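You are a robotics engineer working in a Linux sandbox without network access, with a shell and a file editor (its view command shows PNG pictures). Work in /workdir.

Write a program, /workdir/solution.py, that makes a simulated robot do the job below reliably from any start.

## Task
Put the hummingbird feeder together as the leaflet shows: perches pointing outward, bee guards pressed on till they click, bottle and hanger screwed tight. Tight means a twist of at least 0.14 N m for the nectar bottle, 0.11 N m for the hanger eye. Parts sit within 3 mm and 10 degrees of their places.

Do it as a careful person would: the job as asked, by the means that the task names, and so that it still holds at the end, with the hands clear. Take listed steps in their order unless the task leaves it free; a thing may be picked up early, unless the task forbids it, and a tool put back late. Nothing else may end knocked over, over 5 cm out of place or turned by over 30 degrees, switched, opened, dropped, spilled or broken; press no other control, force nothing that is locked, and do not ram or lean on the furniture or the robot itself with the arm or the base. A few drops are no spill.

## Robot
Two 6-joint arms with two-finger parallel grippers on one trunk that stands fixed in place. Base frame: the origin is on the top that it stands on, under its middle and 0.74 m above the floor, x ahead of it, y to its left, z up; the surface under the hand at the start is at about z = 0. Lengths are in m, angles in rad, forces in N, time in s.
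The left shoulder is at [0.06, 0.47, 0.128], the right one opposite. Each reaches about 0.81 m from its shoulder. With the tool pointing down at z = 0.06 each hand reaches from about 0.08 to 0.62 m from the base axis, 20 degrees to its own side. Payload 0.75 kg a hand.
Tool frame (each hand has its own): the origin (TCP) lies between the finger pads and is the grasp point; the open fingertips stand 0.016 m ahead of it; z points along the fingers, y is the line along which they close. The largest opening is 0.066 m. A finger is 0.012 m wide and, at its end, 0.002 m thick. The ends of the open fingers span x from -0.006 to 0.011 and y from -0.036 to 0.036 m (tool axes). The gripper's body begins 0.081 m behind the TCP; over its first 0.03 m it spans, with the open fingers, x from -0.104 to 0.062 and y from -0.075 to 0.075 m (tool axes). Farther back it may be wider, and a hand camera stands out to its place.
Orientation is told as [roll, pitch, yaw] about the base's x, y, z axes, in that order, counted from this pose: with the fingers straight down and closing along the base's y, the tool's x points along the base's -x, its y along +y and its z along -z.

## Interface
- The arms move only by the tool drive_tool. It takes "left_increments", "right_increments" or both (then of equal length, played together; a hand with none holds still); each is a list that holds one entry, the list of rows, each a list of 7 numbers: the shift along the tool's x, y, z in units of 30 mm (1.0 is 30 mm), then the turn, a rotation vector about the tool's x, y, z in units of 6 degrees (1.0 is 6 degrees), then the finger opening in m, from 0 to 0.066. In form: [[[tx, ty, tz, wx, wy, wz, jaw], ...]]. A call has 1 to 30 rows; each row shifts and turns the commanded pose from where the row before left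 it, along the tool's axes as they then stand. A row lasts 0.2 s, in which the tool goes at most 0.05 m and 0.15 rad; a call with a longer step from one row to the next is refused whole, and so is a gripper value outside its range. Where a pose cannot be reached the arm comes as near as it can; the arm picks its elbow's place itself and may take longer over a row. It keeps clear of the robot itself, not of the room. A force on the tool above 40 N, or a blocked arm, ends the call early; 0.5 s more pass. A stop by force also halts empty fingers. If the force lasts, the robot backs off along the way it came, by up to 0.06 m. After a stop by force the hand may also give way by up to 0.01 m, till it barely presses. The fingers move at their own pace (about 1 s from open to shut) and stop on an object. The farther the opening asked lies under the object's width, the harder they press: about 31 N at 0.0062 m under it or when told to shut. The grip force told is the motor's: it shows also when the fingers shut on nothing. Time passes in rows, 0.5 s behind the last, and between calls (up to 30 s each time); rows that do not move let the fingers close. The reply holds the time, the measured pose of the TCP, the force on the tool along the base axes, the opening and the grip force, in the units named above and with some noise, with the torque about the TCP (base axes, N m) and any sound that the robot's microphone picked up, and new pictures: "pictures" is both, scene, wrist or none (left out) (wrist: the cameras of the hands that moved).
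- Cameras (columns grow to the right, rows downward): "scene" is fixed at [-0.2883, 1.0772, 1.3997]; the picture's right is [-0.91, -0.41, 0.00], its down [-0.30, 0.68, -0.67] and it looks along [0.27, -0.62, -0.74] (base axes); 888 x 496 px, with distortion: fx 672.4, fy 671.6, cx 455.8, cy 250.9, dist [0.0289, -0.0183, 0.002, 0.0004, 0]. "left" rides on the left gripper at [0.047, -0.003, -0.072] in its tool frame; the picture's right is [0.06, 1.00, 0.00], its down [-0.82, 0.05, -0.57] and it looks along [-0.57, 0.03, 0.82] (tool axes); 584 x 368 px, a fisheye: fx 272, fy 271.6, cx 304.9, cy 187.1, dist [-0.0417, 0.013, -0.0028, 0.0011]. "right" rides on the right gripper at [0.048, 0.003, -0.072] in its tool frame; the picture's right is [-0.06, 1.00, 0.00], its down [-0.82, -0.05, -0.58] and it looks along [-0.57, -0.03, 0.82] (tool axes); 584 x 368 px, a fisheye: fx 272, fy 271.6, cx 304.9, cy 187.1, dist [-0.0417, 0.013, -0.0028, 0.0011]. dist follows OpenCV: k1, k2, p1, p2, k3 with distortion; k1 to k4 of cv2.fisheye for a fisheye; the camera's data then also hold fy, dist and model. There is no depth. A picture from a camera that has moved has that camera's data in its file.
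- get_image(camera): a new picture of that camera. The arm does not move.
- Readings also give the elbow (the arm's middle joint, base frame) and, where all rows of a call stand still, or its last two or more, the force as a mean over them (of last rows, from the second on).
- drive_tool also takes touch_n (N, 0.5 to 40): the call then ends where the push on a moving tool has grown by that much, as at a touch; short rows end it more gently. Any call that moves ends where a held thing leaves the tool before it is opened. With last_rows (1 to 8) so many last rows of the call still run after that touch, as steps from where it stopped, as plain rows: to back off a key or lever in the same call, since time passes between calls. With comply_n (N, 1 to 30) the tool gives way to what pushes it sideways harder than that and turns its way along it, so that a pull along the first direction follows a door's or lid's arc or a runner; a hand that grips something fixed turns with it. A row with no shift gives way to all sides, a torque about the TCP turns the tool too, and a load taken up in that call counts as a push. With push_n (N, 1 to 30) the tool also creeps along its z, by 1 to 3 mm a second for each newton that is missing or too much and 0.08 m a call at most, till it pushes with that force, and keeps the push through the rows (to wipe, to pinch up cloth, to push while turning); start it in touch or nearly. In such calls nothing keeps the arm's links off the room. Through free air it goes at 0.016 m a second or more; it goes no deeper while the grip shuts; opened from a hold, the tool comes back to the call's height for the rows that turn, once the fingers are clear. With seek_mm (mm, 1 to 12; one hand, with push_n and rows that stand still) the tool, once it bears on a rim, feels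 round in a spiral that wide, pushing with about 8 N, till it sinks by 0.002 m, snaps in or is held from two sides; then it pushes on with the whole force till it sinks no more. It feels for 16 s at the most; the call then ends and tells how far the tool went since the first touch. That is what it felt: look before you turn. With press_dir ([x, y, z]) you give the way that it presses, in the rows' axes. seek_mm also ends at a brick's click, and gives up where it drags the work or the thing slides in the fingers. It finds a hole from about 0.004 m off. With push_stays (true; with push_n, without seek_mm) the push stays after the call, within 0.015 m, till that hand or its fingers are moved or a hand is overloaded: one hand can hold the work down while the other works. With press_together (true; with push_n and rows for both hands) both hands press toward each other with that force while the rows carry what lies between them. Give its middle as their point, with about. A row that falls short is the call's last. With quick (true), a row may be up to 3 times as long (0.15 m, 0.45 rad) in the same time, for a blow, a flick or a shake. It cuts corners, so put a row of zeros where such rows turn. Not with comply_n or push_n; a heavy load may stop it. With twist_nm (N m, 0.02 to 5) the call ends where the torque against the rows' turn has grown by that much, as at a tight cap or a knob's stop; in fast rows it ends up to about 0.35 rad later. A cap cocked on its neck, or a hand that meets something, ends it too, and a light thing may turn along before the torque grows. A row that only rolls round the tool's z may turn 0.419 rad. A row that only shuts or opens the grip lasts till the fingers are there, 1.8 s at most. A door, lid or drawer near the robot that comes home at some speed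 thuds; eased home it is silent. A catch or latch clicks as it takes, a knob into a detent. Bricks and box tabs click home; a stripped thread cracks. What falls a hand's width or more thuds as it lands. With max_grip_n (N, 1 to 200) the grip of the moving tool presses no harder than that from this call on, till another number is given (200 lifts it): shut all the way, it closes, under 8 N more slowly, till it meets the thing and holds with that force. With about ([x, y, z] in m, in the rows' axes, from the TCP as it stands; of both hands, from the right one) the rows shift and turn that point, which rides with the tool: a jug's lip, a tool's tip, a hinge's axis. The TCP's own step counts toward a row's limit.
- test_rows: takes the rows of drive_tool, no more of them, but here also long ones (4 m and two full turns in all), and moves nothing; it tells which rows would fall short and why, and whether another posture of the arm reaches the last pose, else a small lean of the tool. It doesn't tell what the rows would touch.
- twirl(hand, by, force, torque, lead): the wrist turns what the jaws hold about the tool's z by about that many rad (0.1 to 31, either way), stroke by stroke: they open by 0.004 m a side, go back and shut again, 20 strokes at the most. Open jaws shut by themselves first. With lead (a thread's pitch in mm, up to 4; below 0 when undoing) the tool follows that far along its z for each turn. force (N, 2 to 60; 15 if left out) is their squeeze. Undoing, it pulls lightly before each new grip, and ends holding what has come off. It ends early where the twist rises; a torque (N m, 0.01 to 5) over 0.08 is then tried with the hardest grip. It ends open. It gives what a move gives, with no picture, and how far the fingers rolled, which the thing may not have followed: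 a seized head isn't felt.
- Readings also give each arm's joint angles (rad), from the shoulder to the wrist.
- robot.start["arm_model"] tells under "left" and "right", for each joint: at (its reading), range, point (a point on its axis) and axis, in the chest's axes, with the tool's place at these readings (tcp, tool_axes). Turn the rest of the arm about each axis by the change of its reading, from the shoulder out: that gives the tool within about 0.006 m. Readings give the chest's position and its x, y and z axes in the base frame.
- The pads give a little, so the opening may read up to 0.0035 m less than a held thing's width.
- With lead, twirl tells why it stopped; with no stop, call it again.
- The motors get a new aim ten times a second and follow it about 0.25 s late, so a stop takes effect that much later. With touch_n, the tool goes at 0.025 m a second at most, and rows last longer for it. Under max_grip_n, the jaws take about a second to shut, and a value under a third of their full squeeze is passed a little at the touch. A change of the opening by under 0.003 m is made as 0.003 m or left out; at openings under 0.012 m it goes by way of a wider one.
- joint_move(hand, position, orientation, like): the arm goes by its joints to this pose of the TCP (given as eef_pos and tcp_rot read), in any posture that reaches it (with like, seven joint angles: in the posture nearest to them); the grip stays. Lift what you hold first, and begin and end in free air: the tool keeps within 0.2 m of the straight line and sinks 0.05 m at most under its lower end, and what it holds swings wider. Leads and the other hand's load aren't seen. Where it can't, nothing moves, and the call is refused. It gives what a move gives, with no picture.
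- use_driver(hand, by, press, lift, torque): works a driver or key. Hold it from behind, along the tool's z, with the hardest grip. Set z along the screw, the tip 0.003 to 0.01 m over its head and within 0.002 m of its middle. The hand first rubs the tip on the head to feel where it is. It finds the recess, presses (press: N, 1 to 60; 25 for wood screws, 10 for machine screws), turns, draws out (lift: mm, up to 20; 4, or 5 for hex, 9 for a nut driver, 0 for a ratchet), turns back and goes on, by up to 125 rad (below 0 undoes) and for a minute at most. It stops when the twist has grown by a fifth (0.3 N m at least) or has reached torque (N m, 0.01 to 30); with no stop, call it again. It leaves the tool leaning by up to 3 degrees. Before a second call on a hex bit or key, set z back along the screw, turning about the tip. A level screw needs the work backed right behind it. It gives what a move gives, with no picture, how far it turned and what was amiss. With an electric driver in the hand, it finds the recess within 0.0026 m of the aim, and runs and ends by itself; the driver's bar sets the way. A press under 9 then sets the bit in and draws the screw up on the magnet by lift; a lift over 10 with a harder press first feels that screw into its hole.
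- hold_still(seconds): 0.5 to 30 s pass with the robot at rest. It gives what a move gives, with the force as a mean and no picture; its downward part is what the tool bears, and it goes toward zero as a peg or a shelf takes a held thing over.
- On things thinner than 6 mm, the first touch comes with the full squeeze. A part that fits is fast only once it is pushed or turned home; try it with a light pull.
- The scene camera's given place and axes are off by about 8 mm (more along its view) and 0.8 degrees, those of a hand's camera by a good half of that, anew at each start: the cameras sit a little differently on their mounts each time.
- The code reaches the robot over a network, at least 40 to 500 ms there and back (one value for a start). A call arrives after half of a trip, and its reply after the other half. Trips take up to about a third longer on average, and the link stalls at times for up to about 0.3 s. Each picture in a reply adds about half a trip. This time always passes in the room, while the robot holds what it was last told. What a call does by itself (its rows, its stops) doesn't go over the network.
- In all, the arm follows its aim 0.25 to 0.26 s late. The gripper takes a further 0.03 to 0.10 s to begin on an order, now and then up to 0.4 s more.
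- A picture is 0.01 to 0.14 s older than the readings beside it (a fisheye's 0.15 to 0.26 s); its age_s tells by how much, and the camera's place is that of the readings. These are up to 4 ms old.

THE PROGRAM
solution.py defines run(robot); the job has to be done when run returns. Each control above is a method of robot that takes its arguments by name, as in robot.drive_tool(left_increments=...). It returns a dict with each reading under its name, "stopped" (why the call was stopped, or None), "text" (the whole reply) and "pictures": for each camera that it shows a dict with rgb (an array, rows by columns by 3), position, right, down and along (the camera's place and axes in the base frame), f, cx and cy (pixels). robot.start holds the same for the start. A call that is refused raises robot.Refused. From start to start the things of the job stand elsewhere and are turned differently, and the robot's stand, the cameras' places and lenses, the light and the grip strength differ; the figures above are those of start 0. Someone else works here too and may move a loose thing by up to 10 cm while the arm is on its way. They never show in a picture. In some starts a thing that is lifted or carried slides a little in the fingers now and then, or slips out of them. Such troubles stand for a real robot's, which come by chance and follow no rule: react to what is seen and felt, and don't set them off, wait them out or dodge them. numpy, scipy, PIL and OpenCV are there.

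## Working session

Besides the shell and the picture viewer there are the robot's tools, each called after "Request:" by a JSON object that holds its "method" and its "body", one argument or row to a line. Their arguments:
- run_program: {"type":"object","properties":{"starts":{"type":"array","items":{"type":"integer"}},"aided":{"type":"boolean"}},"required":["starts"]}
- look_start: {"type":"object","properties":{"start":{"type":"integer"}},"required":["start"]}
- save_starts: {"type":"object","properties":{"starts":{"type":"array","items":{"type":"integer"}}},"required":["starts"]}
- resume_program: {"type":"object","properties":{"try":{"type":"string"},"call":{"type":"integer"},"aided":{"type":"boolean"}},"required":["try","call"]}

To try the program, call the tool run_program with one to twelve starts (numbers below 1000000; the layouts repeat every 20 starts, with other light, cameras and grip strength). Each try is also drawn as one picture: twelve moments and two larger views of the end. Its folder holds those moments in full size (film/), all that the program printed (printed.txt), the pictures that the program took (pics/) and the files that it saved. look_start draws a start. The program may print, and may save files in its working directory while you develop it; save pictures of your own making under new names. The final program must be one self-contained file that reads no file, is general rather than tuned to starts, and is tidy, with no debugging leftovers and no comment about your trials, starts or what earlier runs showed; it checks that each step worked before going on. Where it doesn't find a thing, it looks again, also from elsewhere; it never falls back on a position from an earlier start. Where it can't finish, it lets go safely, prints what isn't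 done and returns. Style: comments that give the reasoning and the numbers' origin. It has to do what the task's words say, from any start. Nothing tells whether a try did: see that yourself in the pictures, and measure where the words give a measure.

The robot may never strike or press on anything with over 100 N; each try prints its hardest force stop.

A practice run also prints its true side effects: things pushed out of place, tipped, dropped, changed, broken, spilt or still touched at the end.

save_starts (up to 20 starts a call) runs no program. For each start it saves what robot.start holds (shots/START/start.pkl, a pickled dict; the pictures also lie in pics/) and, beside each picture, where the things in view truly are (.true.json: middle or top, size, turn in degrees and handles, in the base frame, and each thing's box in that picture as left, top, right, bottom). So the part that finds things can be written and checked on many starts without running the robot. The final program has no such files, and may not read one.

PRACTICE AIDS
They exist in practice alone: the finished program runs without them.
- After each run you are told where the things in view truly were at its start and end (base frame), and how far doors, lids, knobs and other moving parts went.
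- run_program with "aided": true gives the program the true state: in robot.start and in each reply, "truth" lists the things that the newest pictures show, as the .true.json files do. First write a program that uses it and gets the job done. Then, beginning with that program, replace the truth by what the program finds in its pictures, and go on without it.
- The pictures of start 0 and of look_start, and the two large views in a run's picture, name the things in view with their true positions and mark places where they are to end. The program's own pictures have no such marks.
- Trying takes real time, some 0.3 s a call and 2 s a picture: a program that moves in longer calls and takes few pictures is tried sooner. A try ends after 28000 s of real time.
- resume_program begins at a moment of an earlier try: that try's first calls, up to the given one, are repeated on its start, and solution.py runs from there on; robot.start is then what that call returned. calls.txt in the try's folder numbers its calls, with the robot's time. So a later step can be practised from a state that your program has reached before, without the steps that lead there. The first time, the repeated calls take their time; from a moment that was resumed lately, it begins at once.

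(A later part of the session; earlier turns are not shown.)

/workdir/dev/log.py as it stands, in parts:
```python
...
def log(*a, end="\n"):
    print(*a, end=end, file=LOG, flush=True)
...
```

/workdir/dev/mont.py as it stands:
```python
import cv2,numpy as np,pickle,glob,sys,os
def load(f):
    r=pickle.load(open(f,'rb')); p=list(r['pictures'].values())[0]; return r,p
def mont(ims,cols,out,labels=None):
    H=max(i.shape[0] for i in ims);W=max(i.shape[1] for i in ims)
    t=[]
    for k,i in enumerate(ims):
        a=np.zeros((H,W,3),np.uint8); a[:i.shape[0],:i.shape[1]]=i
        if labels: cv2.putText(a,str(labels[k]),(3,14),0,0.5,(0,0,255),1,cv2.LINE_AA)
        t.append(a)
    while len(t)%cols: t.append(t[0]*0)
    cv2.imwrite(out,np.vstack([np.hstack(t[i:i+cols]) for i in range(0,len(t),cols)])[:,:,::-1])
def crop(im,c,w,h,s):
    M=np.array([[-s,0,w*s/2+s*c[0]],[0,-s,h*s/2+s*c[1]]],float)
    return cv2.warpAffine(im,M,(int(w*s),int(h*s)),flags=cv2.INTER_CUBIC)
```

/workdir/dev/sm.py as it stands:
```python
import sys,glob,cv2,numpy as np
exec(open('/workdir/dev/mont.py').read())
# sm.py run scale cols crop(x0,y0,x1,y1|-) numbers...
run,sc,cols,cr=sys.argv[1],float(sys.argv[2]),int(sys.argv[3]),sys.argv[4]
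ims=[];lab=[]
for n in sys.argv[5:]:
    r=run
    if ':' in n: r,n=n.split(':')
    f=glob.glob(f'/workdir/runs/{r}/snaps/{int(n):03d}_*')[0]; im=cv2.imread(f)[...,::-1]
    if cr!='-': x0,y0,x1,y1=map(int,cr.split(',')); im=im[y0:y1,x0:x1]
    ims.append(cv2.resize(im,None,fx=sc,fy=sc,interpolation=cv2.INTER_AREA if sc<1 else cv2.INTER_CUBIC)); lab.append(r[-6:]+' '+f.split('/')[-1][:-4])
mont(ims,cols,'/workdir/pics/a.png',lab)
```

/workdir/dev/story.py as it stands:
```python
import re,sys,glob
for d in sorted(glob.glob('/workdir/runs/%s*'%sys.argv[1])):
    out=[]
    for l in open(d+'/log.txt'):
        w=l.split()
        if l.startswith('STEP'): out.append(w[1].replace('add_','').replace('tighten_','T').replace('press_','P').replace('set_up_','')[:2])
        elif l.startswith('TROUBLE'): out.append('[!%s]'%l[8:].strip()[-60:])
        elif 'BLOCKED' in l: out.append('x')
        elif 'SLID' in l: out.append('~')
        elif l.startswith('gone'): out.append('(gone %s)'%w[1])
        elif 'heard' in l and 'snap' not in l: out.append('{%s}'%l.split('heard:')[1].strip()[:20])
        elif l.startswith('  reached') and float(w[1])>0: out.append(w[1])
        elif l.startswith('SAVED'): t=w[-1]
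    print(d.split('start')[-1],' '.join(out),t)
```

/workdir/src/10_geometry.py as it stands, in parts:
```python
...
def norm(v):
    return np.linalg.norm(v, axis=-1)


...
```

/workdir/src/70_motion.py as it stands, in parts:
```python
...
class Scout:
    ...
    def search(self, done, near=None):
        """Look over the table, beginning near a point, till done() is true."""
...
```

Request:
{"method": "run_program", "body": {
  "starts": [30,31,32,33,34,35,36,37,38,39],
  "aided": true
}}

```text
start 30: the program ran to its end; ended at 2433 s after 860 calls; force stops 0; side effects: none; picture: runs/021_start30/film.png
truly, at the start (base frame, m): feeder basin middle [0.155, 0.0, 0.023], turned -91.0 degrees; feeder flower middle [0.403, 0.31, 0.005], turned -86.0 degrees; feeder perch middle [0.25, 0.436, 0.007], turned 50.0 degrees; feeder flower middle [0.345, 0.111, 0.005], turned 54.0 degrees; feeder perch middle [0.245, 0.211, 0.007], turned -148.0 degrees; feeder flower middle [0.385, 0.17, 0.005], turned 70.0 degrees; feeder perch middle [0.489, 0.361, 0.007], turned -83.0 degrees; feeder flower middle [0.153, 0.245, 0.005], turned 61.0 degrees; feeder perch middle [0.056, 0.286, 0.007], turned -120.0 degrees; ant moat middle [0.219, -0.18, 0.012], turned 155.0 degrees; bee guard middle [0.412, -0.166, 0.008], turned 143.0 degrees; bee guard middle [0.333, -0.102, 0.008], turned 167.0 degrees; bee guard middle [0.388, 0.045, 0.008], turned -85.0 degrees; bee guard middle [0.325, 0.002, 0.008], turned 47.0 degrees; nectar bottle middle [0.416, -0.366, 0.031], turned -95.0 degrees; hanger eye middle [0.237, -0.337, 0.007], turned -48.0 degrees
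truly, at the end (base frame, m): feeder basin middle [0.182, -0.031, 0.023], turned 173.0 degrees; feeder flower middle [0.227, -0.036, 0.033], turned -177.0 degrees; feeder perch middle [0.273, -0.043, 0.011], turned -7.0 degrees; feeder flower middle [0.176, -0.077, 0.033], turned -76.0 degrees; feeder perch middle [0.171, -0.123, 0.011], turned -97.0 degrees; feeder flower middle [0.136, -0.026, 0.033], turned -17.0 degrees; feeder perch middle [0.091, -0.02, 0.011], turned 173.0 degrees; feeder flower middle [0.187, 0.015, 0.033], turned 13.0 degrees; feeder perch middle [0.193, 0.06, 0.011], turned 83.0 degrees; ant moat middle [0.182, -0.03, 0.174], turned 136.0 degrees; bee guard middle [0.177, -0.077, 0.041], turned 117.0 degrees; bee guard middle [0.137, -0.026, 0.041], turned 152.0 degrees; bee guard middle [0.188, 0.014, 0.041], turned -149.0 degrees; bee guard middle [0.228, -0.037, 0.041], turned 9.0 degrees; nectar bottle middle [0.182, -0.031, 0.114], turned -18.0 degrees; hanger eye middle [0.182, -0.031, 0.208], turned 8.0 degrees
T1187: 'the nectar bottle cannot be made out'); T1219: 'the nectar bottle cannot be made out'); T1433: 'the nectar bottle is not where it was'); The feeder is together.

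start 31: the program ran to its end; ended at 2156 s after 915 calls; force stops 0; side effects: none; picture: runs/021_start31/film.png
truly, at the start (base frame, m): feeder basin middle [0.292, -0.037, 0.023], turned -4.0 degrees; feeder flower middle [0.362, 0.31, 0.005], turned 179.0 degrees; feeder perch middle [0.317, 0.117, 0.007], turned -129.0 degrees; feeder flower middle [0.581, 0.291, 0.005], turned -163.0 degrees; feeder perch middle [0.268, 0.192, 0.007], turned 134.0 degrees; feeder flower middle [0.454, 0.025, 0.005], turned 140.0 degrees; feeder perch middle [0.551, 0.214, 0.007], turned 170.0 degrees; feeder flower middle [0.437, 0.18, 0.005], turned 162.0 degrees; feeder perch middle [0.288, 0.38, 0.007], turned 104.0 degrees; ant moat middle [0.174, -0.22, 0.012], turned -168.0 degrees; bee guard middle [0.453, -0.19, 0.008], turned 70.0 degrees; bee guard middle [0.542, -0.345, 0.008], turned 13.0 degrees; bee guard middle [0.466, -0.108, 0.008], turned 80.0 degrees; bee guard middle [0.385, -0.204, 0.008], turned 63.0 degrees; nectar bottle middle [0.226, -0.359, 0.028], turned -36.0 degrees; hanger eye middle [0.525, 0.055, 0.007], turned 108.0 degrees
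truly, at the end (base frame, m): feeder basin middle [0.182, -0.027, 0.023], turned -64.0 degrees; feeder flower middle [0.162, 0.014, 0.033], turned 105.0 degrees; feeder perch middle [0.222, -0.11, 0.011], turned -64.0 degrees; feeder flower middle [0.14, -0.047, 0.033], turned 96.0 degrees; feeder perch middle [0.1, -0.067, 0.011], turned -154.0 degrees; feeder flower middle [0.202, -0.068, 0.033], turned 106.0 degrees; feeder perch middle [0.142, 0.056, 0.012], turned 116.0 degrees; feeder flower middle [0.223, -0.007, 0.033], turned 96.0 degrees; feeder perch middle [0.265, 0.013, 0.011], turned 26.0 degrees; ant moat middle [0.182, -0.027, 0.174], turned -173.0 degrees; bee guard middle [0.224, -0.007, 0.041], turned 77.0 degrees; bee guard middle [0.203, -0.068, 0.041], turned 41.0 degrees; bee guard middle [0.162, 0.014, 0.041], turned 90.0 degrees; bee guard middle [0.141, -0.047, 0.041], turned 77.0 degrees; nectar bottle middle [0.182, -0.027, 0.114], turned -12.0 degrees; hanger eye middle [0.182, -0.027, 0.208], turned 45.0 degrees
T1558: 'the hanger eye is not where it was'); The feeder is together.

start 32: the program ran to its end; ended at 1060 s after 396 calls; force stops 0; side effects: none; picture: runs/021_start32/film.png
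truly, at the start (base frame, m): feeder basin middle [0.347, 0.04, 0.023], turned -17.0 degrees; feeder flower middle [0.454, 0.219, 0.005], turned -129.0 degrees; feeder perch middle [0.211, 0.46, 0.007], turned 90.0 degrees; feeder flower middle [0.164, 0.151, 0.005], turned -72.0 degrees; feeder perch middle [0.353, 0.453, 0.007], turned -178.0 degrees; feeder flower middle [0.192, 0.35, 0.005], turned 49.0 degrees; feeder perch middle [0.306, 0.356, 0.007], turned -39.0 degrees; feeder flower middle [0.431, 0.364, 0.005], turned 161.0 degrees; feeder perch middle [0.133, 0.087, 0.007], turned 104.0 degrees; ant moat middle [0.405, -0.136, 0.012], turned -10.0 degrees; bee guard middle [0.53, -0.343, 0.008], turned -124.0 degrees; bee guard middle [0.466, -0.381, 0.008], turned 71.0 degrees; bee guard middle [0.381, -0.455, 0.008], turned 154.0 degrees; bee guard middle [0.176, -0.286, 0.008], turned -39.0 degrees; nectar bottle middle [0.468, -0.28, 0.028], turned -95.0 degrees; hanger eye middle [0.13, -0.182, 0.007], turned -49.0 degrees
truly, at the end (base frame, m): feeder basin middle [0.199, -0.017, 0.023], turned -44.0 degrees; feeder flower middle [0.167, -0.05, 0.033], turned 176.0 degrees; feeder perch middle [0.211, 0.46, 0.007], turned 90.0 degrees; feeder flower middle [0.232, -0.05, 0.033], turned -154.0 degrees; feeder perch middle [0.353, 0.453, 0.007], turned -178.0 degrees; feeder flower middle [0.167, 0.015, 0.033], turned 5.0 degrees; feeder perch middle [0.306, 0.356, 0.007], turned -39.0 degrees; feeder flower middle [0.231, 0.015, 0.033], turned 96.0 degrees; feeder perch middle [0.094, 0.12, 0.007], turned 150.0 degrees; ant moat middle [0.405, -0.136, 0.012], turned -10.0 degrees; bee guard middle [0.231, 0.016, 0.041], turned -79.0 degrees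; bee guard middle [0.167, -0.05, 0.041], turned 114.0 degrees; bee guard middle [0.232, -0.05, 0.041], turned -146.0 degrees; bee guard middle [0.166, 0.015, 0.041], turned -113.0 degrees; nectar bottle middle [0.468, -0.28, 0.028], turned -95.0 degrees; hanger eye middle [0.13, -0.182, 0.007], turned -49.0 degrees
T931: 'the bee guard does not go on'); T954: 'the bee guard is no longer there'); T1022: 'the left arm stopped: out of reach'); T1032: 'the left arm stopped: out of reach'); T1044: 'the left arm stopped: out of reach'); T1054: 'the left arm stopped: out of reach'); Giving up: the left arm stopped: out of reach
Not put on or not fast: 4 perch, 1 nectar bottle, 1 ant moat, 1 hanger eye

start 33: the program ran to its end; ended at 847 s after 302 calls; force stops 0; side effects: none; picture: runs/021_start33/film.png
truly, at the start (base frame, m): feeder basin middle [0.42, -0.033, 0.023], turned 66.0 degrees; feeder flower middle [0.433, 0.195, 0.005], turned 120.0 degrees; feeder perch middle [0.208, 0.439, 0.007], turned -68.0 degrees; feeder flower middle [0.065, 0.061, 0.005], turned -22.0 degrees; feeder perch middle [0.393, 0.363, 0.007], turned 82.0 degrees; feeder flower middle [0.137, 0.095, 0.005], turned 75.0 degrees; feeder perch middle [0.44, 0.121, 0.007], turned 0.0 degrees; feeder flower middle [0.091, 0.299, 0.005], turned 54.0 degrees; feeder perch middle [0.309, 0.396, 0.007], turned -135.0 degrees; ant moat middle [0.329, -0.227, 0.012], turned -145.0 degrees; bee guard middle [0.212, -0.046, 0.008], turned 68.0 degrees; bee guard middle [0.266, 0.069, 0.008], turned 0.0 degrees; bee guard middle [0.202, -0.278, 0.008], turned -134.0 degrees; bee guard middle [0.393, -0.23, 0.008], turned -143.0 degrees; nectar bottle middle [0.439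, -0.415, 0.028], turned -65.0 degrees; hanger eye middle [0.083, -0.139, 0.007], turned 38.0 degrees
truly, at the end (base frame, m): feeder basin middle [0.209, -0.017, 0.023], turned 134.0 degrees; feeder flower middle [0.242, 0.014, 0.033], turned 55.0 degrees; feeder perch middle [0.208, 0.439, 0.007], turned -68.0 degrees; feeder flower middle [0.241, -0.05, 0.033], turned -37.0 degrees; feeder perch middle [0.393, 0.363, 0.007], turned 82.0 degrees; feeder flower middle [0.176, -0.049, 0.033], turned 52.0 degrees; feeder perch middle [0.44, 0.121, 0.007], turned 0.0 degrees; feeder flower middle [0.177, 0.017, 0.033], turned 64.0 degrees; feeder perch middle [0.309, 0.396, 0.007], turned -135.0 degrees; ant moat middle [0.329, -0.227, 0.012], turned -145.0 degrees; bee guard middle [0.177, 0.016, 0.041], turned 78.0 degrees; bee guard middle [0.242, 0.015, 0.041], turned -13.0 degrees; bee guard middle [0.176, -0.049, 0.041], turned -91.0 degrees; bee guard middle [0.241, -0.05, 0.041], turned -111.0 degrees; nectar bottle middle [0.439, -0.415, 0.028], turned -65.0 degrees; hanger eye middle [0.083, -0.139, 0.007], turned 38.0 degrees
T796: "the left arm stopped: stopped in row 15 (left hand): the arm ; T805: 'the left arm stopped: out of reach'); T814: 'the left arm stopped: out of reach'); T825: 'the left arm stopped: out of reach'); T834: 'the left arm stopped: out of reach'); T843: 'the left arm stopped: out of reach'); Giving up: the left arm stopped: out of reach
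Not put on or not fast: 4 perch, 1 nectar bottle, 1 ant moat, 1 hanger eye

start 34: the program ran to its end; ended at 1541 s after 589 calls; force stops 0; side effects: none; picture: runs/021_start34/film.png
truly, at the start (base frame, m): feeder basin middle [0.205, -0.068, 0.023], turned -166.0 degrees; feeder flower middle [0.281, 0.192, 0.005], turned -49.0 degrees; feeder perch middle [0.346, 0.299, 0.007], turned -144.0 degrees; feeder flower middle [0.358, 0.19, 0.005], turned -36.0 degrees; feeder perch middle [0.427, 0.281, 0.007], turned 21.0 degrees; feeder flower middle [0.246, 0.332, 0.005], turned 137.0 degrees; feeder perch middle [0.466, 0.012, 0.007], turned 45.0 degrees; feeder flower middle [0.124, 0.078, 0.005], turned 121.0 degrees; feeder perch middle [0.529, 0.299, 0.007], turned 56.0 degrees; ant moat middle [0.408, 0.092, 0.012], turned -105.0 degrees; bee guard middle [0.42, -0.226, 0.008], turned -84.0 degrees; bee guard middle [0.462, -0.124, 0.008], turned -70.0 degrees; bee guard middle [0.334, -0.243, 0.008], turned -111.0 degrees; bee guard middle [0.35, -0.031, 0.008], turned 94.0 degrees; nectar bottle middle [0.143, -0.254, 0.028], turned -78.0 degrees; hanger eye middle [0.492, -0.237, 0.007], turned -161.0 degrees
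truly, at the end (base frame, m): feeder basin middle [0.197, -0.015, 0.023], turned 112.0 degrees; feeder flower middle [0.239, 0.002, 0.033], turned -52.0 degrees; feeder perch middle [0.163, 0.07, 0.011], turned 112.0 degrees; feeder flower middle [0.154, -0.033, 0.033], turned -48.0 degrees; feeder perch middle [0.112, -0.05, 0.011], turned -158.0 degrees; feeder flower middle [0.179, 0.027, 0.033], turned 102.0 degrees; feeder perch middle [0.231, -0.101, 0.011], turned -68.0 degrees; feeder flower middle [0.214, -0.059, 0.033], turned 122.0 degrees; feeder perch middle [0.282, 0.019, 0.011], turned 22.0 degrees; ant moat middle [0.196, -0.015, 0.174], turned -130.0 degrees; bee guard middle [0.214, -0.058, 0.041], turned -76.0 degrees; bee guard middle [0.24, 0.001, 0.041], turned -57.0 degrees; bee guard middle [0.154, -0.032, 0.041], turned -91.0 degrees; bee guard middle [0.18, 0.027, 0.041], turned 89.0 degrees; nectar bottle middle [0.197, -0.015, 0.114], turned -21.0 degrees; hanger eye middle [0.197, -0.015, 0.213], turned 93.0 degrees
T456: 'the flower is no longer there'); T1449: 'the grip on the hanger eye failed'); T1476: 'the grip on the hanger eye failed'); T1497: 'the grip on the hanger eye failed'); T1517: 'the grip on the hanger eye failed'); T1537: 'the grip on the hanger eye failed'); Giving up: the grip on the hanger eye failed
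Not put on or not fast: 1 hanger eye

start 35: the program ran to its end; ended at 600 s after 173 calls; force stops 0; side effects: none; picture: runs/021_start35/film.png
truly, at the start (base frame, m): feeder basin middle [0.15, -0.179, 0.023], turned 22.0 degrees; feeder flower middle [0.58, 0.177, 0.005], turned -78.0 degrees; feeder perch middle [0.241, 0.212, 0.007], turned 98.0 degrees; feeder flower middle [0.323, -0.033, 0.005], turned 10.0 degrees; feeder perch middle [0.439, 0.111, 0.007], turned -179.0 degrees; feeder flower middle [0.326, 0.187, 0.005], turned -162.0 degrees; feeder perch middle [0.495, 0.046, 0.007], turned -145.0 degrees; feeder flower middle [0.407, 0.037, 0.005], turned -164.0 degrees; feeder perch middle [0.503, -0.161, 0.007], turned 81.0 degrees; ant moat middle [0.405, -0.268, 0.012], turned 59.0 degrees; bee guard middle [0.232, 0.081, 0.008], turned -135.0 degrees; bee guard middle [0.234, -0.499, 0.008], turned -68.0 degrees; bee guard middle [0.357, -0.128, 0.008], turned -165.0 degrees; bee guard middle [0.506, -0.314, 0.008], turned -115.0 degrees; nectar bottle middle [0.367, -0.515, 0.028], turned 138.0 degrees; hanger eye middle [0.53, -0.395, 0.007], turned -163.0 degrees
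truly, at the end (base frame, m): feeder basin middle [0.209, -0.009, 0.023], turned 45.0 degrees; feeder flower middle [0.673, 0.158, 0.005], turned -78.0 degrees; feeder perch middle [0.241, 0.212, 0.007], turned 98.0 degrees; feeder flower middle [0.241, -0.042, 0.033], turned 4.0 degrees; feeder perch middle [0.439, 0.111, 0.007], turned -179.0 degrees; feeder flower middle [0.242, 0.023, 0.033], turned 175.0 degrees; feeder perch middle [0.495, 0.046, 0.007], turned -145.0 degrees; feeder flower middle [0.176, -0.041, 0.033], turned -160.0 degrees; feeder perch middle [0.503, -0.161, 0.007], turned 81.0 degrees; ant moat middle [0.405, -0.268, 0.012], turned 59.0 degrees; bee guard middle [0.222, 0.142, 0.008], turned -132.0 degrees; bee guard middle [0.234, -0.499, 0.008], turned -68.0 degrees; bee guard middle [0.357, -0.128, 0.008], turned -165.0 degrees; bee guard middle [0.506, -0.314, 0.008], turned -115.0 degrees; nectar bottle middle [0.367, -0.515, 0.028], turned 138.0 degrees; hanger eye middle [0.53, -0.395, 0.007], turned -163.0 degrees
T458: 'the flower is no longer there'); T577: 'the flower cannot be got at'); T581: 'the flower cannot be got at'); T586: 'the flower cannot be got at'); T591: 'the flower cannot be got at'); T595: 'the flower cannot be got at'); Giving up: the flower cannot be got at
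Not put on or not fast: 1 flower, 4 bee guard, 4 perch, 1 nectar bottle, 1 ant moat, 1 hanger eye

start 36: the program ran to its end; ended at 2270 s after 830 calls; force stops 0; side effects: none; picture: runs/021_start36/film.png
truly, at the start (base frame, m): feeder basin middle [0.337, -0.09, 0.023], turned -166.0 degrees; feeder flower middle [0.293, 0.144, 0.005], turned -94.0 degrees; feeder perch middle [0.378, 0.212, 0.007], turned 106.0 degrees; feeder flower middle [0.117, 0.316, 0.005], turned -148.0 degrees; feeder perch middle [0.488, 0.208, 0.007], turned 131.0 degrees; feeder flower middle [0.167, -0.033, 0.005], turned -42.0 degrees; feeder perch middle [0.27, 0.073, 0.007], turned 92.0 degrees; feeder flower middle [0.392, 0.397, 0.005], turned -71.0 degrees; feeder perch middle [0.195, 0.208, 0.007], turned 72.0 degrees; ant moat middle [0.46, -0.288, 0.012], turned -10.0 degrees; bee guard middle [0.203, 0.071, 0.008], turned -177.0 degrees; bee guard middle [0.155, -0.348, 0.008], turned -132.0 degrees; bee guard middle [0.317, -0.231, 0.008], turned 91.0 degrees; bee guard middle [0.359, -0.229, 0.008], turned -98.0 degrees; nectar bottle middle [0.399, -0.449, 0.028], turned 90.0 degrees; hanger eye middle [0.144, -0.292, 0.007], turned 13.0 degrees
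truly, at the end (base frame, m): feeder basin middle [0.186, -0.032, 0.023], turned -178.0 degrees; feeder flower middle [0.14, -0.034, 0.033], turned -129.0 degrees; feeder perch middle [0.278, -0.03, 0.011], turned 2.0 degrees; feeder flower middle [0.184, 0.014, 0.033], turned -178.0 degrees; feeder perch middle [0.184, 0.059, 0.011], turned 92.0 degrees; feeder flower middle [0.187, -0.079, 0.033], turned -143.0 degrees; feeder perch middle [0.189, -0.124, 0.011], turned -88.0 degrees; feeder flower middle [0.232, -0.031, 0.033], turned -167.0 degrees; feeder perch middle [0.095, -0.035, 0.011], turned -178.0 degrees; ant moat middle [0.186, -0.032, 0.174], turned 19.0 degrees; bee guard middle [0.185, 0.014, 0.041], turned 145.0 degrees; bee guard middle [0.141, -0.034, 0.041], turned -139.0 degrees; bee guard middle [0.188, -0.078, 0.041], turned 69.0 degrees; bee guard middle [0.232, -0.031, 0.041], turned -114.0 degrees; nectar bottle middle [0.186, -0.032, 0.114], turned -40.0 degrees; hanger eye middle [0.186, -0.032, 0.208], turned 16.0 degrees
T907: 'the right arm cannot reach there'); T1362: 'the nectar bottle cannot be made out'); T1394: 'the nectar bottle cannot be made out'); The feeder is together.

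start 37: the program ran to its end; ended at 2163 s after 911 calls; force stops 0; side effects: none; picture: runs/021_start37/film.png
truly, at the start (base frame, m): feeder basin middle [0.33, 0.033, 0.023], turned -98.0 degrees; feeder flower middle [0.539, 0.131, 0.005], turned -121.0 degrees; feeder perch middle [0.103, 0.239, 0.007], turned -167.0 degrees; feeder flower middle [0.311, 0.281, 0.005], turned -76.0 degrees; feeder perch middle [0.216, 0.267, 0.007], turned 164.0 degrees; feeder flower middle [0.543, 0.247, 0.005], turned -36.0 degrees; feeder perch middle [0.212, 0.188, 0.007], turned -83.0 degrees; feeder flower middle [0.337, 0.21, 0.005], turned 104.0 degrees; feeder perch middle [0.431, -0.143, 0.007], turned -3.0 degrees; ant moat middle [0.159, -0.343, 0.012], turned 52.0 degrees; bee guard middle [0.506, -0.114, 0.008], turned 47.0 degrees; bee guard middle [0.374, -0.27, 0.008], turned -57.0 degrees; bee guard middle [0.521, -0.396, 0.008], turned 72.0 degrees; bee guard middle [0.236, -0.378, 0.008], turned 15.0 degrees; nectar bottle middle [0.175, -0.225, 0.028], turned 79.0 degrees; hanger eye middle [0.41, -0.344, 0.007], turned -85.0 degrees
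truly, at the end (base frame, m): feeder basin middle [0.194, -0.018, 0.023], turned -156.0 degrees; feeder flower middle [0.212, -0.061, 0.033], turned -176.0 degrees; feeder perch middle [0.11, -0.056, 0.011], turned -156.0 degrees; feeder flower middle [0.175, 0.023, 0.033], turned -136.0 degrees; feeder perch middle [0.156, 0.065, 0.011], turned 114.0 degrees; feeder flower middle [0.235, 0.001, 0.033], turned -105.0 degrees; feeder perch middle [0.277, 0.019, 0.011], turned 24.0 degrees; feeder flower middle [0.151, -0.038, 0.033], turned 54.0 degrees; feeder perch middle [0.231, -0.102, 0.011], turned -66.0 degrees; ant moat middle [0.379, -0.037, 0.012], turned -33.0 degrees; bee guard middle [0.236, 0.0, 0.041], turned 47.0 degrees; bee guard middle [0.175, 0.024, 0.041], turned -43.0 degrees; bee guard middle [0.212, -0.06, 0.041], turned 121.0 degrees; bee guard middle [0.152, -0.037, 0.041], turned 1.0 degrees; nectar bottle middle [0.194, -0.018, 0.114], turned -15.0 degrees; hanger eye middle [0.41, -0.344, 0.007], turned -85.0 degrees
T1173: 'the nectar bottle is not between the fingers'); T1205: 'the nectar bottle is not between the fingers'); T1227: 'the nectar bottle cannot be made out'); T2028: 'the ant moat does not go on'); T2113: 'the ant moat is not between the fingers'); T2159: 'the ant moat is not between the fingers'); Giving up: the ant moat is not between the fingers
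Not put on or not fast: 1 ant moat, 1 hanger eye

start 38: the program ran to its end; ended at 1900 s after 767 calls; force stops 0; side effects: none; picture: runs/021_start38/film.png
truly, at the start (base frame, m): feeder basin middle [0.37, 0.0, 0.023], turned -90.0 degrees; feeder flower middle [0.38, 0.308, 0.005], turned 122.0 degrees; feeder perch middle [0.187, 0.301, 0.007], turned 3.0 degrees; feeder flower middle [0.188, 0.145, 0.005], turned 109.0 degrees; feeder perch middle [0.189, 0.433, 0.007], turned 0.0 degrees; feeder flower middle [0.237, 0.207, 0.005], turned 45.0 degrees; feeder perch middle [0.304, 0.201, 0.007], turned 118.0 degrees; feeder flower middle [0.153, 0.019, 0.005], turned -97.0 degrees; feeder perch middle [0.451, 0.297, 0.007], turned 149.0 degrees; ant moat middle [0.351, -0.165, 0.012], turned 31.0 degrees; bee guard middle [0.361, 0.152, 0.008], turned -59.0 degrees; bee guard middle [0.371, -0.259, 0.008], turned 116.0 degrees; bee guard middle [0.51, 0.097, 0.008], turned -77.0 degrees; bee guard middle [0.434, -0.373, 0.008], turned 157.0 degrees; nectar bottle middle [0.554, -0.272, 0.028], turned -15.0 degrees; hanger eye middle [0.492, -0.136, 0.007], turned -165.0 degrees
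truly, at the end (base frame, m): feeder basin middle [0.18, -0.021, 0.023], turned -156.0 degrees; feeder flower middle [0.161, 0.022, 0.033], turned 49.0 degrees; feeder perch middle [0.142, 0.064, 0.011], turned 114.0 degrees; feeder flower middle [0.138, -0.039, 0.033], turned 54.0 degrees; feeder perch middle [0.264, 0.017, 0.011], turned 24.0 degrees; feeder flower middle [0.222, -0.001, 0.033], turned -27.0 degrees; feeder perch middle [0.217, -0.104, 0.011], turned -66.0 degrees; feeder flower middle [0.199, -0.062, 0.033], turned -116.0 degrees; feeder perch middle [0.096, -0.058, 0.011], turned -156.0 degrees; ant moat middle [0.18, -0.02, 0.174], turned 21.0 degrees; bee guard middle [0.222, -0.002, 0.041], turned -118.0 degrees; bee guard middle [0.138, -0.039, 0.041], turned 123.0 degrees; bee guard middle [0.161, 0.021, 0.041], turned -121.0 degrees; bee guard middle [0.199, -0.063, 0.041], turned -173.0 degrees; nectar bottle middle [0.18, -0.021, 0.114], turned -150.0 degrees; hanger eye middle [0.18, -0.021, 0.208], turned 14.0 degrees
T475: 'the flower is not between the fingers'); T481: 'the flower is no longer there'); The feeder is together.

start 39: the program ran to its end; ended at 2275 s after 950 calls; force stops 0; side effects: none; picture: runs/021_start39/film.png
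truly, at the start (base frame, m): feeder basin middle [0.463, -0.161, 0.023], turned 90.0 degrees; feeder flower middle [0.207, -0.056, 0.005], turned 19.0 degrees; feeder perch middle [0.213, 0.078, 0.007], turned 106.0 degrees; feeder flower middle [0.399, 0.234, 0.005], turned 67.0 degrees; feeder perch middle [0.366, 0.33, 0.007], turned -44.0 degrees; feeder flower middle [0.318, -0.153, 0.005], turned 148.0 degrees; feeder perch middle [0.232, 0.194, 0.007], turned 65.0 degrees; feeder flower middle [0.132, 0.271, 0.005], turned -27.0 degrees; feeder perch middle [0.423, 0.096, 0.007], turned -131.0 degrees; ant moat middle [0.542, -0.347, 0.012], turned 37.0 degrees; bee guard middle [0.266, -0.341, 0.008], turned -154.0 degrees; bee guard middle [0.504, -0.275, 0.008], turned 137.0 degrees; bee guard middle [0.303, -0.373, 0.008], turned -5.0 degrees; bee guard middle [0.456, -0.296, 0.008], turned -78.0 degrees; nectar bottle middle [0.421, -0.457, 0.027], turned -29.0 degrees; hanger eye middle [0.31, -0.242, 0.007], turned 96.0 degrees
truly, at the end (base frame, m): feeder basin middle [0.182, -0.033, 0.023], turned 91.0 degrees; feeder flower middle [0.135, -0.034, 0.033], turned -8.0 degrees; feeder perch middle [0.179, 0.059, 0.011], turned 91.0 degrees; feeder flower middle [0.227, -0.032, 0.033], turned -49.0 degrees; feeder perch middle [0.274, -0.031, 0.011], turned 1.0 degrees; feeder flower middle [0.183, -0.079, 0.033], turned 142.0 degrees; feeder perch middle [0.09, -0.035, 0.011], turned -179.0 degrees; feeder flower middle [0.18, 0.013, 0.033], turned -58.0 degrees; feeder perch middle [0.184, -0.125, 0.011], turned -89.0 degrees; ant moat middle [0.181, -0.032, 0.174], turned 69.0 degrees; bee guard middle [0.183, -0.079, 0.041], turned 175.0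 degrees; bee guard middle [0.181, 0.013, 0.041], turned 131.0 degrees; bee guard middle [0.136, -0.034, 0.041], turned -7.0 degrees; bee guard middle [0.228, -0.032, 0.041], turned -71.0 degrees; nectar bottle middle [0.182, -0.033, 0.114], turned 117.0 degrees; hanger eye middle [0.182, -0.033, 0.208], turned 13.0 degrees
T1006: 'the right arm cannot reach there'); T1438: 'there is no clear way for the right arm'); The feeder is together.
```

```bash
cd /workdir
python3 dev/story.py 021; grep -h "STOP" runs/021_start3[23]/log.txt | cut -c1-420 | sed -n '1p;5,6p'; grep -B3 -m1 "STOP" runs/021_start32/log.txt | head -3| cut -c1-200;  grep -B3 -m1 "STOP" runs/021_start33/log.txt | head -3 | cut -c1-200
```

```text
30 st ba fl fl fl ~ fl ~ ~ ~ ~ gu gu Pg gu gu pe pe pe pe bo [!the nectar bottle cannot be made out 1187.9] bo [!the nectar bottle cannot be made out 1219.6] bo ~ ~ ~ ~ x ~ ~ x x ~ x ~ ~ {thud} Tb [!the nectar bottle is not where it was 1433.2] bo Tb 0.49 mo ~ ey Te 0.26 in 2428.7
31 st ba fl fl fl fl gu gu Pg gu gu pe ~ pe pe pe bo ~ ~ ~ Tb 0.34 mo ey ~ ~ ~ ~ ~ ~ x ~ ~ ~ ~ ~ ~ {thud} Te [!the hanger eye is not where it was 1558.8] ey ~ ~ Te 0.27 in 2151.9
32 st (gone bee) ba fl fl fl fl gu gu gu gu ~ x x x x x x x [!the bee guard does not go on 931.6] gu (gone bee) [!the bee guard is no longer there 954.8] gu pe [!the left arm stopped: out of reach 1022.5] pe [!the left arm stopped: out of reach 1032.7] pe [!the left arm stopped: out of reach 1044.4] pe [!the left arm stopped: out of reach 1054.2] 1054.2
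33 st ba fl fl fl fl gu ~ gu gu gu ~ Pg pe [!ot's body); the commanded pose is now the measured one 796.3] pe [!the left arm stopped: out of reach 805.4] pe [!the left arm stopped: out of reach 814.3] pe [!the left arm stopped: out of reach 825.2] pe [!the left arm stopped: out of reach 834.2] pe [!the left arm stopped: out of reach 843.1] 843.1
34 st ba fl fl fl (gone flower) [!the flower is no longer there 456.8] fl fl gu gu gu gu pe pe pe pe bo Tb 0.52 mo ~ ey Te [!the grip on the hanger eye failed 1449.2] Te [!the grip on the hanger eye failed 1476.6] Te [!the grip on the hanger eye failed 1497.2] Te [!the grip on the hanger eye failed 1517.6] Te [!the grip on the hanger eye failed 1537.1] 1537.1
35 st ba fl fl (gone flower) [!the flower is no longer there 458.4] fl ~ fl fl [!the flower cannot be got at 577.3] fl [!the flower cannot be got at 581.1] fl [!the flower cannot be got at 586.7] fl [!the flower cannot be got at 591.6] fl [!the flower cannot be got at 595.2] 595.2
36 st ba fl fl fl fl gu gu gu ~ x ~ ~ ~ ~ ~ x ~ ~ x [!the right arm cannot reach there 907.6] gu gu ~ ~ pe pe pe pe bo [!the nectar bottle cannot be made out 1362.6] bo [!the nectar bottle cannot be made out 1394.4] bo ~ ~ Tb 0.43 mo ey Te 0.26 in 2265.3
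37 st ba ba fl fl fl fl gu Pg gu ~ x x x x x gu Pg gu pe pe pe pe bo [!the nectar bottle is not between the fingers 1173.5] bo [!the nectar bottle is not between the fingers 1205.9] bo [!the nectar bottle cannot be made out 1227.7] bo ~ ~ Tb 0.47 mo x x x x x x x [!the ant moat does not go on 2028.8] mo [!the ant moat is not between the fingers 2113.1] mo [!the ant moat is not between the fingers 2159.2] 2159.2
38 st ba ~ fl fl fl [!the flower is not between the fingers 475.1] fl (gone flower) [!the flower is no longer there 481.8] fl fl gu gu gu gu pe pe pe pe bo x Tb 0.36 mo ey ~ Te 0.28 in 1896.6
39 st ba ~ fl fl fl fl gu ~ x ~ ~ x gu ~ gu ~ x gu ~ x ~ ~ x [!the right arm cannot reach there 1006.2] gu pe pe pe pe x x bo [!there is no clear way for the right arm 1438.8] bo ~ Tb 0.57 mo ey Te 0.26 in 2271.2
STOP left None left hand out of reach, approached as far as the arm can: row 16 (row 16: the arm would meet the robot's body; short by 0.003 m and 0.0 rad)
STOP left stopped in row 15 (left hand): the arm was blocked (arm near the robot's body); the commanded pose is now the measured one stops so far: 1 | stopped in row 15 (left hand): the arm was blocked (arm near the robot's body); the commanded pose is now the measured one
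STOP left None left hand out of reach, approached as far as the arm can: row 13 (row 13: the arm would meet the robot's body; short by 0.021 m and 0.017 rad) | stops so far: 1
SAVED s383_add_guard 1014.3
STEP add_perch 1014.3
   text: 1022.5 left hand out of reach, approached as far as the arm can: row 16 (row 16: the arm would meet the robot's body; short by 0.003 m and 0.0 rad)
SAVED s284_press_guard 792.7
STEP add_perch 792.7
   text: 796.3 stops so far: 1 | stopped in row 15 (left hand): the arm was blocked (arm near the robot's body); the commanded pose is now the measured one
```

```bash
cd /workdir; f(){ sed 's/  */ /g; s/share //; s/tries [0-9]* //' | cut -c1-150; }; grep -B200 "guard does not go on" runs/021_start32/log.txt | awk '/^STEP/{b=""} {b=b"\n"$0} END{print b}' | grep -v "see basin" | head -24 | f; echo; grep -B200 "cannot reach there 907" runs/021_start36/log.txt | awk '/^STEP/{b=""} {b=b"\n"$0} END{print b}' | grep -v "see basin" | head -22 | f
```

```text
STEP add_guard 750.6
hover bee guard right cost 0.8 q [ 0.99 -0.16 2.33 -0.01 1.15 -0.03] True 88
 at grip 0.87 off [ 0.228 -0.453 -0.259] lag [-0.109 0.42 -0.497] z -0.1 89
 grip 0.0143 32.2
 held 0.95 0.61 n 38 d [ 0.5 -0.1 -0.7] [-0. -1.7 -0.1] TRUE d [-5. 2. -1.] tilt 1/2 90
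 held 0.85 0.63 n 34 d [ 0. -0. 0.] [-0. -0. -0.] TRUE d [-5. 2. 2.] tilt 2/1 91
 line up [-0.971 -5.889 21.603]
 held 0.72 0.15 n 34 SLID from 0.55 22 d [ 0.4 0.1 -3.2] [ 0. -17.2 0.2] TRUE d [-4. 2. -1.] tilt 2/17 93
 line up [ 1.215 2.192 15.235]
 held 0.75 0.27 n 36 d [-0. 0. -0.] [0. 0. 0.] TRUE d [-5. 0. -1.] tilt 19/0 95
 line up [-0.003 -0.016 11.524]
 down [ 0.603 -0.277 11.939] [3.6, 7.8, 14.2]
 BLOCKED
 held 0.65 0.23 n 31 d [-0. 0. -0.] [0. 0. 0.] TRUE d [-5. 1. -1.] tilt 18/0 97
 line up [-0.858 -0.146 23.531]
 held 0.81 0.27 n 39 d [-0. 0. -0.] [0. 0. 0.] TRUE d [-6. 1. -2.] tilt 18/0 99
 line up [-0.42 0.089 11.966]
 down [-0.25 -0.246 11.14 ] [-4.4, -12.0, 11.3]
 BLOCKED
 held 0.71 0.15 n 34 d [-0. 0. -0.] [0. 0. 0.] TRUE d [-5. 1. -2.] tilt 18/0 101
 line up [ 0.676 0.298 19.175]
 held 0.75 0.23 n 36 d [-0. 0. -0.] [0. 0. 0.] TRUE d [-6. 1. -2.] tilt 18/0 103
 line up [-0.232 -0.113 11.348]


STEP add_guard 776.6
hover bee guard right cost 0.1 q [ 0.68 0.2 1.85 -0. 1.09 -0.23] True 82
 at grip 0.86 off [-0.131 -0.447 0.74 ] lag [-0.201 0.119 0.547] z -0.4 83
 grip 0.014 30.3
 held 0.93 0.81 n 37 d [-0.2 0.1 0.4] [ 0.2 2.1 -0. ] TRUE d [3. 1. 1.] tilt 0/2 84
 held 0.60 0.58 n 24 d [0. 0. 0.] [ 0. 0. -0.] TRUE d [ 1. -2. 5.] tilt 2/1 85
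 line up [-2.186 0.969 22.083]
 held 0.30 0.63 n 12 d [ 0. -0. 0.] [ 0. 0. -0.] TRUE d [ 2. -2. 4.] tilt 2/1 87
 line up [ 0.625 -0.388 11.386]
 held 0.54 0.43 n 21 SLID from 0.28 11 d [-0.9 0.3 -1.4] [ -0.6 -16.6 -0.5] TRUE d [ 1. -3. 1.] tilt 2/16 89
 line up [ 1.43 2.531 13.489]
 held 0.42 0.51 n 17 d [-0. 0. -0.] [-0. 0. -0.] TRUE d [ 1. -3. 4.] tilt 15/0 91
 line up [ 0.169 -0.604 12.023]
 down [0.723 0.52 6.49 ] [2.7, 8.3, 10.6]
 BLOCKED
 held 0.71 0.68 n 30 SLID from 0.30 12 d [ 0.8 -0.3 1.9] [ 0.4 17. 0. ] TRUE d [ 2. -1. 4.] tilt 14/17 93
 line up [-2.353 -2.278 22.041]
 held 0.58 0.39 n 22 SLID from 0.29 12 d [-2.1 -0.3 1.4] [ 0.6 -16.9 0.4] TRUE d [ 1. -4. 6.] tilt 3/17 95
 line up [ 3.688 3.569 12.111]
 held 0.60 0.66 n 25 SLID from 0.30 11 d [ 2.2 0.3 -1.4] [-0.3 16.9 -0.1] TRUE d [ 1. -2. 4.] tilt 15/17 97
 line up [-3.57 -3.142 13.401]
```

```bash
cd /workdir; python3 dev/sm.py 021_start36 1.5 4 470,340,690,560 84 85 87 89 021_start32:90 021_start32:91 021_start32:93 021_start32:95
```

```text
(no output)
```

View /workdir/pics/a.png

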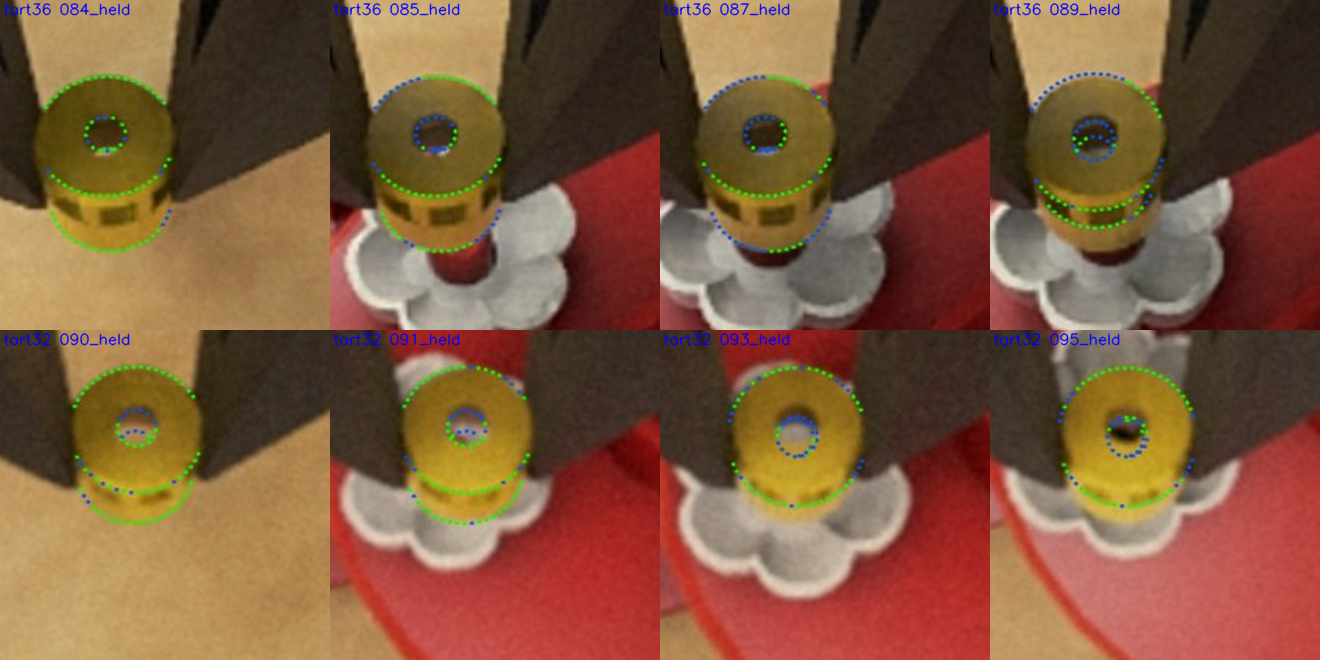

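```bash
cd /workdir; python3 - <<'E'
import re,glob,numpy as np
for d in sorted(glob.glob('runs/021_*')):
    seen=True;out=[]
    for l in open(d+'/log.txt'):
        if l.startswith('hover'): kind=l.split()[1][:4]; seen=False; prev=None
        m=re.search(r'held share (\S+) \S+ n (\d+) (SLID from (\S+) (\d+))? d \[(.*?)\] \[(.*?)\] TRUE d \[(.*?)\] tilt (\d+)/(\d+) (\d+)',l)
        if m:
            t=np.array(m.group(8).split(),float)
            if m.group(3) and not seen:
                seen=True; out.append('%s#%s %s>%s d%.0f sw%.0f tilt %s/%s%s'%(kind,m.group(11),m.group(4)[1:],m.group(1)[1:],np.linalg.norm(np.array(m.group(6).split(),float)),float(m.group(7).split()[1]),m.group(9),m.group(10),' F' if prev is None else ''))
            prev=t
    print(d[-2:],' | '.join(out))
E
```

```text
30 flow#33 .70>.86 d1 sw1 tilt 0/1 F | flow#43 .14>.37 d3 sw8 tilt 1/8 | nect#154 .06>.45 d1 sw-6 tilt 4/6 | ant#189 .08>.82 d2 sw1 tilt 5/5
31 perc#95 .42>.91 d3 sw-4 tilt 3/4 | nect#139 .15>.47 d2 sw-3 tilt 1/3 | hang#171 .15>.43 d2 sw-10 tilt 1/10 | hang#224 .29>.60 d3 sw-10 tilt 1/10
32 bee#93 .55>.72 d3 sw-17 tilt 2/17
33 bee#57 .64>.92 d2 sw-8 tilt 2/8 | bee#88 .63>.84 d3 sw-17 tilt 2/17
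34 ant#149 .18>.60 d5 sw0 tilt 2/2
35 flow#30 .66>.84 d2 sw-2 tilt 2/2
36 bee#89 .28>.54 d2 sw-17 tilt 2/16 | bee#128 .50>.87 d2 sw-18 tilt 2/18 | nect#203 .20>.49 d3 sw-3 tilt 0/2
37 bee#70 .62>.84 d2 sw-17 tilt 2/17 | nect#191 .19>.48 d2 sw-5 tilt 1/5
38 basi#9 .04>.70 d4 sw0 tilt 0/1 | hang#178 .38>.84 d1 sw0 tilt 7/6
39 perc#8 .55>.99 d2 sw-0 tilt 0/1 F | bee#67 .49>.74 d5 sw-18 tilt 2/18 | bee#94 .65>.87 d2 sw-9 tilt 1/8 | bee#105 .52>.81 d1 sw-16 tilt 2/16 | bee#122 .44>.87 d1 sw-16 tilt 3/16 | nect#218 .49>.88 d2 sw-0 tilt 87/88 F
```

```bash
cd /workdir; f(){ sed 's/  */ /g; s/share //; s/tries [0-9]* //' | cut -c1-135; }; sed -n '/STEP add_bottle/,/not where it was/p' runs/021_start30/log.txt | grep -v "SAVED\|review\|seated" | f | awk 'NR<=4 || NR>16' | head -42
```

```text
STEP add_bottle 1159.5
 see basin 0.96 0.80 n 164 z 0.1 tilt [-4. 6.] d [0.4 0.2 0.4] 130
hover nectar bottle right cost 4.6 q [-0.17 0.46 1.78 0.79 1.62 -2.43] False 131
hover nectar bottle right cost 4.2 q [-0.17 0.46 1.78 0.79 1.62 -2.43] False 132
search right [ 0.4 -0.38] 7570 17
STEP add_bottle 1246.2
 see basin 0.86 0.76 n 156 z 0.6 tilt [1. 3.] d [ 0.4 0.8 -0.1] 148
hover nectar bottle right cost 5.0 q [-0.09 0.3 1.86 0.62 1.35 0.89] True 149
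 at grip 0.35 off [0.794 0.054 0.636] lag [ 0.318 -0.945 0.025] z -0.9 150
 at grip 0.40 off [ 0.427 -0.817 -0.105] lag [ 0.829 0.055 -0.33 ] z -0.9 151
 at grip 0.42 off [1.053 0.008 0.223] lag [ 0.378 -0.879 -0.485] z -0.9 152
 grip 0.0536 27.3
 held 0.39 0.11 n 92 d [ 2.5 0.2 -0.7] [ 0.3 -2.2 -0.4] TRUE d [10. 9. 3.] tilt 93/87 153
 held 0.45 0.10 n 106 SLID from 0.06 14 d [0.5 0.4 0.1] [ 0.3 -5.5 0. ] TRUE d [12. 3. -1.] tilt 4/6 154
 line up [ 3.991 -2.065 23.971]
 held 0.45 0.11 n 105 SLID from 0.08 18 d [0.5 0.4 0.2] [ 0.4 -5.5 0. ] TRUE d [13. 3. -1.] tilt 4/6 155
 line up [ 2.008 -0.133 11.204]
 held 0.44 0.09 n 104 SLID from 0.08 17 d [0.6 0.4 0.1] [ 0.4 -5.5 0.1] TRUE d [12. 3. -2.] tilt 4/6 156
 line up [-1.176 -0.261 11.662]
 held 0.43 0.09 n 102 SLID from 0.08 18 d [0.6 0.5 0.1] [ 0.4 -5.5 0.2] TRUE d [11. 3. -2.] tilt 4/6 157
 line up [-0.459 -0.358 10.639]
 down [-3.016 1.3 6.555] [1.6, -0.2, 9.5]
 BLOCKED
 held 0.47 0.16 n 110 SLID from 0.26 58 d [0.1 0.5 0.1] [ 0.2 -4. 0.2] TRUE d [12. 2. -1.] tilt 7/4 158
 line up [ 1.254 -1.62 22.57 ]
 held 0.47 0.17 n 109 SLID from 0.24 55 d [0. 0.5 0.1] [ 0.1 -4.2 0.2] TRUE d [13. 3. -2.] tilt 7/4 159
 line up [-0.04 0.166 11.781]
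 down [-4.638 1.958 5.962] [3.0, 3.9, 10.9]
 BLOCKED
 held 0.30 0.13 n 67 d [-0. 0. -0.] [ 0. 0. -0.] TRUE d [13. 2. -1.] tilt 12/0 160
 line up [ 0.743 -1.971 21.3 ]
 held 0.29 0.11 n 65 d [-0. 0. -0.1] [ 0. 0. -0.] TRUE d [14. 2. -1.] tilt 12/0 161
 line up [-0.191 -0.231 10.652]
 down [-1.932 1.004 6.995] [3.3, 2.5, 9.8]
 BLOCKED
 held 0.23 0.10 n 52 d [-0. 0. -0.] [ 0. 0. -0.] TRUE d [13. 2. -1.] tilt 14/0 162
 line up [-0.6 -0.753 22.107]
 held 0.37 0.31 n 84 SLID from 0.21 47 d [ 3.1 -0.3 -2.3] [ 0.1 9.5 -0.4] TRUE d [10. 2. -0.] tilt 14/9 163
 line up [ 0.228 -0.41 11.826]
 down [-5.735 0.956 5.064] [-1.5, -1.3, 8.2]
 BLOCKED
 held 0.28 0.21 n 62 SLID from 0.12 27 d [-0.4 -0.4 -0.3] [-0. 8.5 -0.5] TRUE d [13. 2. -1.] tilt 19/9 164
```

```bash
cd /workdir; python3 dev/sm.py 021_start30 0.42 3 - 131 149 152 153 021_start36:203 021_start38:157; grep -A7 "STEP add_bottle" runs/021_start3[1468]/log.txt -h | grep "hover\|at grip\|held" | sed 's/  */ /g; s/share //; s/lag.*z/z/' | cut -c1-110
```

```text
hover nectar bottle right cost 4.5 q [ 0.79 0.18 2.1 -0.18 1.61 -0.2 ] True 135
 at grip 0.57 off [ 2.092 0.343 -1.118] z 0.7 136
 at grip 0.54 off [-0.539 -0.098 0.656] z -0.3 137
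 held 0.52 0.97 n 109 d [ 0.7 0.4 -0.4] [0.7 0.6 0.7] TRUE d [ 1. -1. -0.] tilt 88/88 138
 held 0.47 1.00 n 103 SLID from 0.15 31 d [ 0.9 -0. 1.4] [-0.3 -2.9 -0.1] TRUE d [ 7. -1. 3.] tilt 1/3 139
hover nectar bottle right cost 4.4 q [0.85 0.21 2.05 0.35 1.57 0.4 ] True 134
 at grip 0.92 off [ 1.11 -0.908 -2.045] z 0.6 135
 at grip 0.88 off [ 0.624 -0.247 0.486] z 0.8 136
 held 0.95 1.00 n 212 d [1.3 0.4 0. ] [0.4 0.5 0.2] TRUE d [-5. -2. -2.] tilt 88/88 137
 held 0.58 0.97 n 129 d [-0. 0. -0.] [ 0. -0. -0.1] TRUE d [-5. -2. 0.] tilt 1/1 138
hover nectar bottle right cost 4.4 q [ 0.06 0.05 2.03 -0. 1.09 -0.02] True 181
 at grip 1.00 off [ 0.309 0.97 -1.739] z 5.0 182
 held 1.00 0.78 n 230 d [-0.1 -0.1 -0.1] [ 0.7 -0.4 -0. ] TRUE d [ 6. 2. -5.] tilt 88/89 183
 held 0.94 1.00 n 217 d [-0. 0. 0.] [0. 0. 0.] TRUE d [ 7. 2. -5.] tilt 88/88 184
hover nectar bottle right cost 4.5 q [-0.58 0.35 1.96 0.79 1.55 -2.47] False 193
hover nectar bottle right cost 4.3 q [-0.58 0.35 1.96 0.79 1.55 -2.47] False 194
hover nectar bottle right cost 4.3 q [-0.58 0.35 1.96 0.79 1.55 -2.47] False 195
hover nectar bottle right cost 4.3 q [-0.58 0.35 1.96 0.79 1.55 -2.47] False 196
hover nectar bottle right cost 4.3 q [-0.58 0.35 1.96 0.79 1.55 -2.47] False 197
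hover nectar bottle right cost 5.0 q [-0.48 0.19 2. 0.59 1.34 0.83] True 200
 at grip 0.49 off [0.282 0.016 0.585] z 3.0 201
 held 0.45 1.00 n 103 d [0.7 0.4 0. ] [ 0. 0.2 -0.1] TRUE d [ 7. 3. -4.] tilt 88/88 202
 held 0.49 0.08 n 115 SLID from 0.20 46 d [0.9 0.5 2.3] [-0. -2.8 -0. ] TRUE d [ 3. -1. 2.] tilt 0/2 203
hover nectar bottle right cost 4.7 q [0.36 0.68 1.05 0.03 1.4 2.09] True 144
 at grip 0.98 off [ 0.656 1.079 -0.71 ] z -1.2 145
 held 1.00 1.00 n 209 d [ 0. -0.4 -0.2] [-0.3 -0.6 -0.2] TRUE d [-4. 5. 2.] tilt 89/89 146
 held 1.00 1.00 n 208 d [-0. 0. -0.] [0. 0. 0.] TRUE d [-3. 4. 1.] tilt 88/89 147
```

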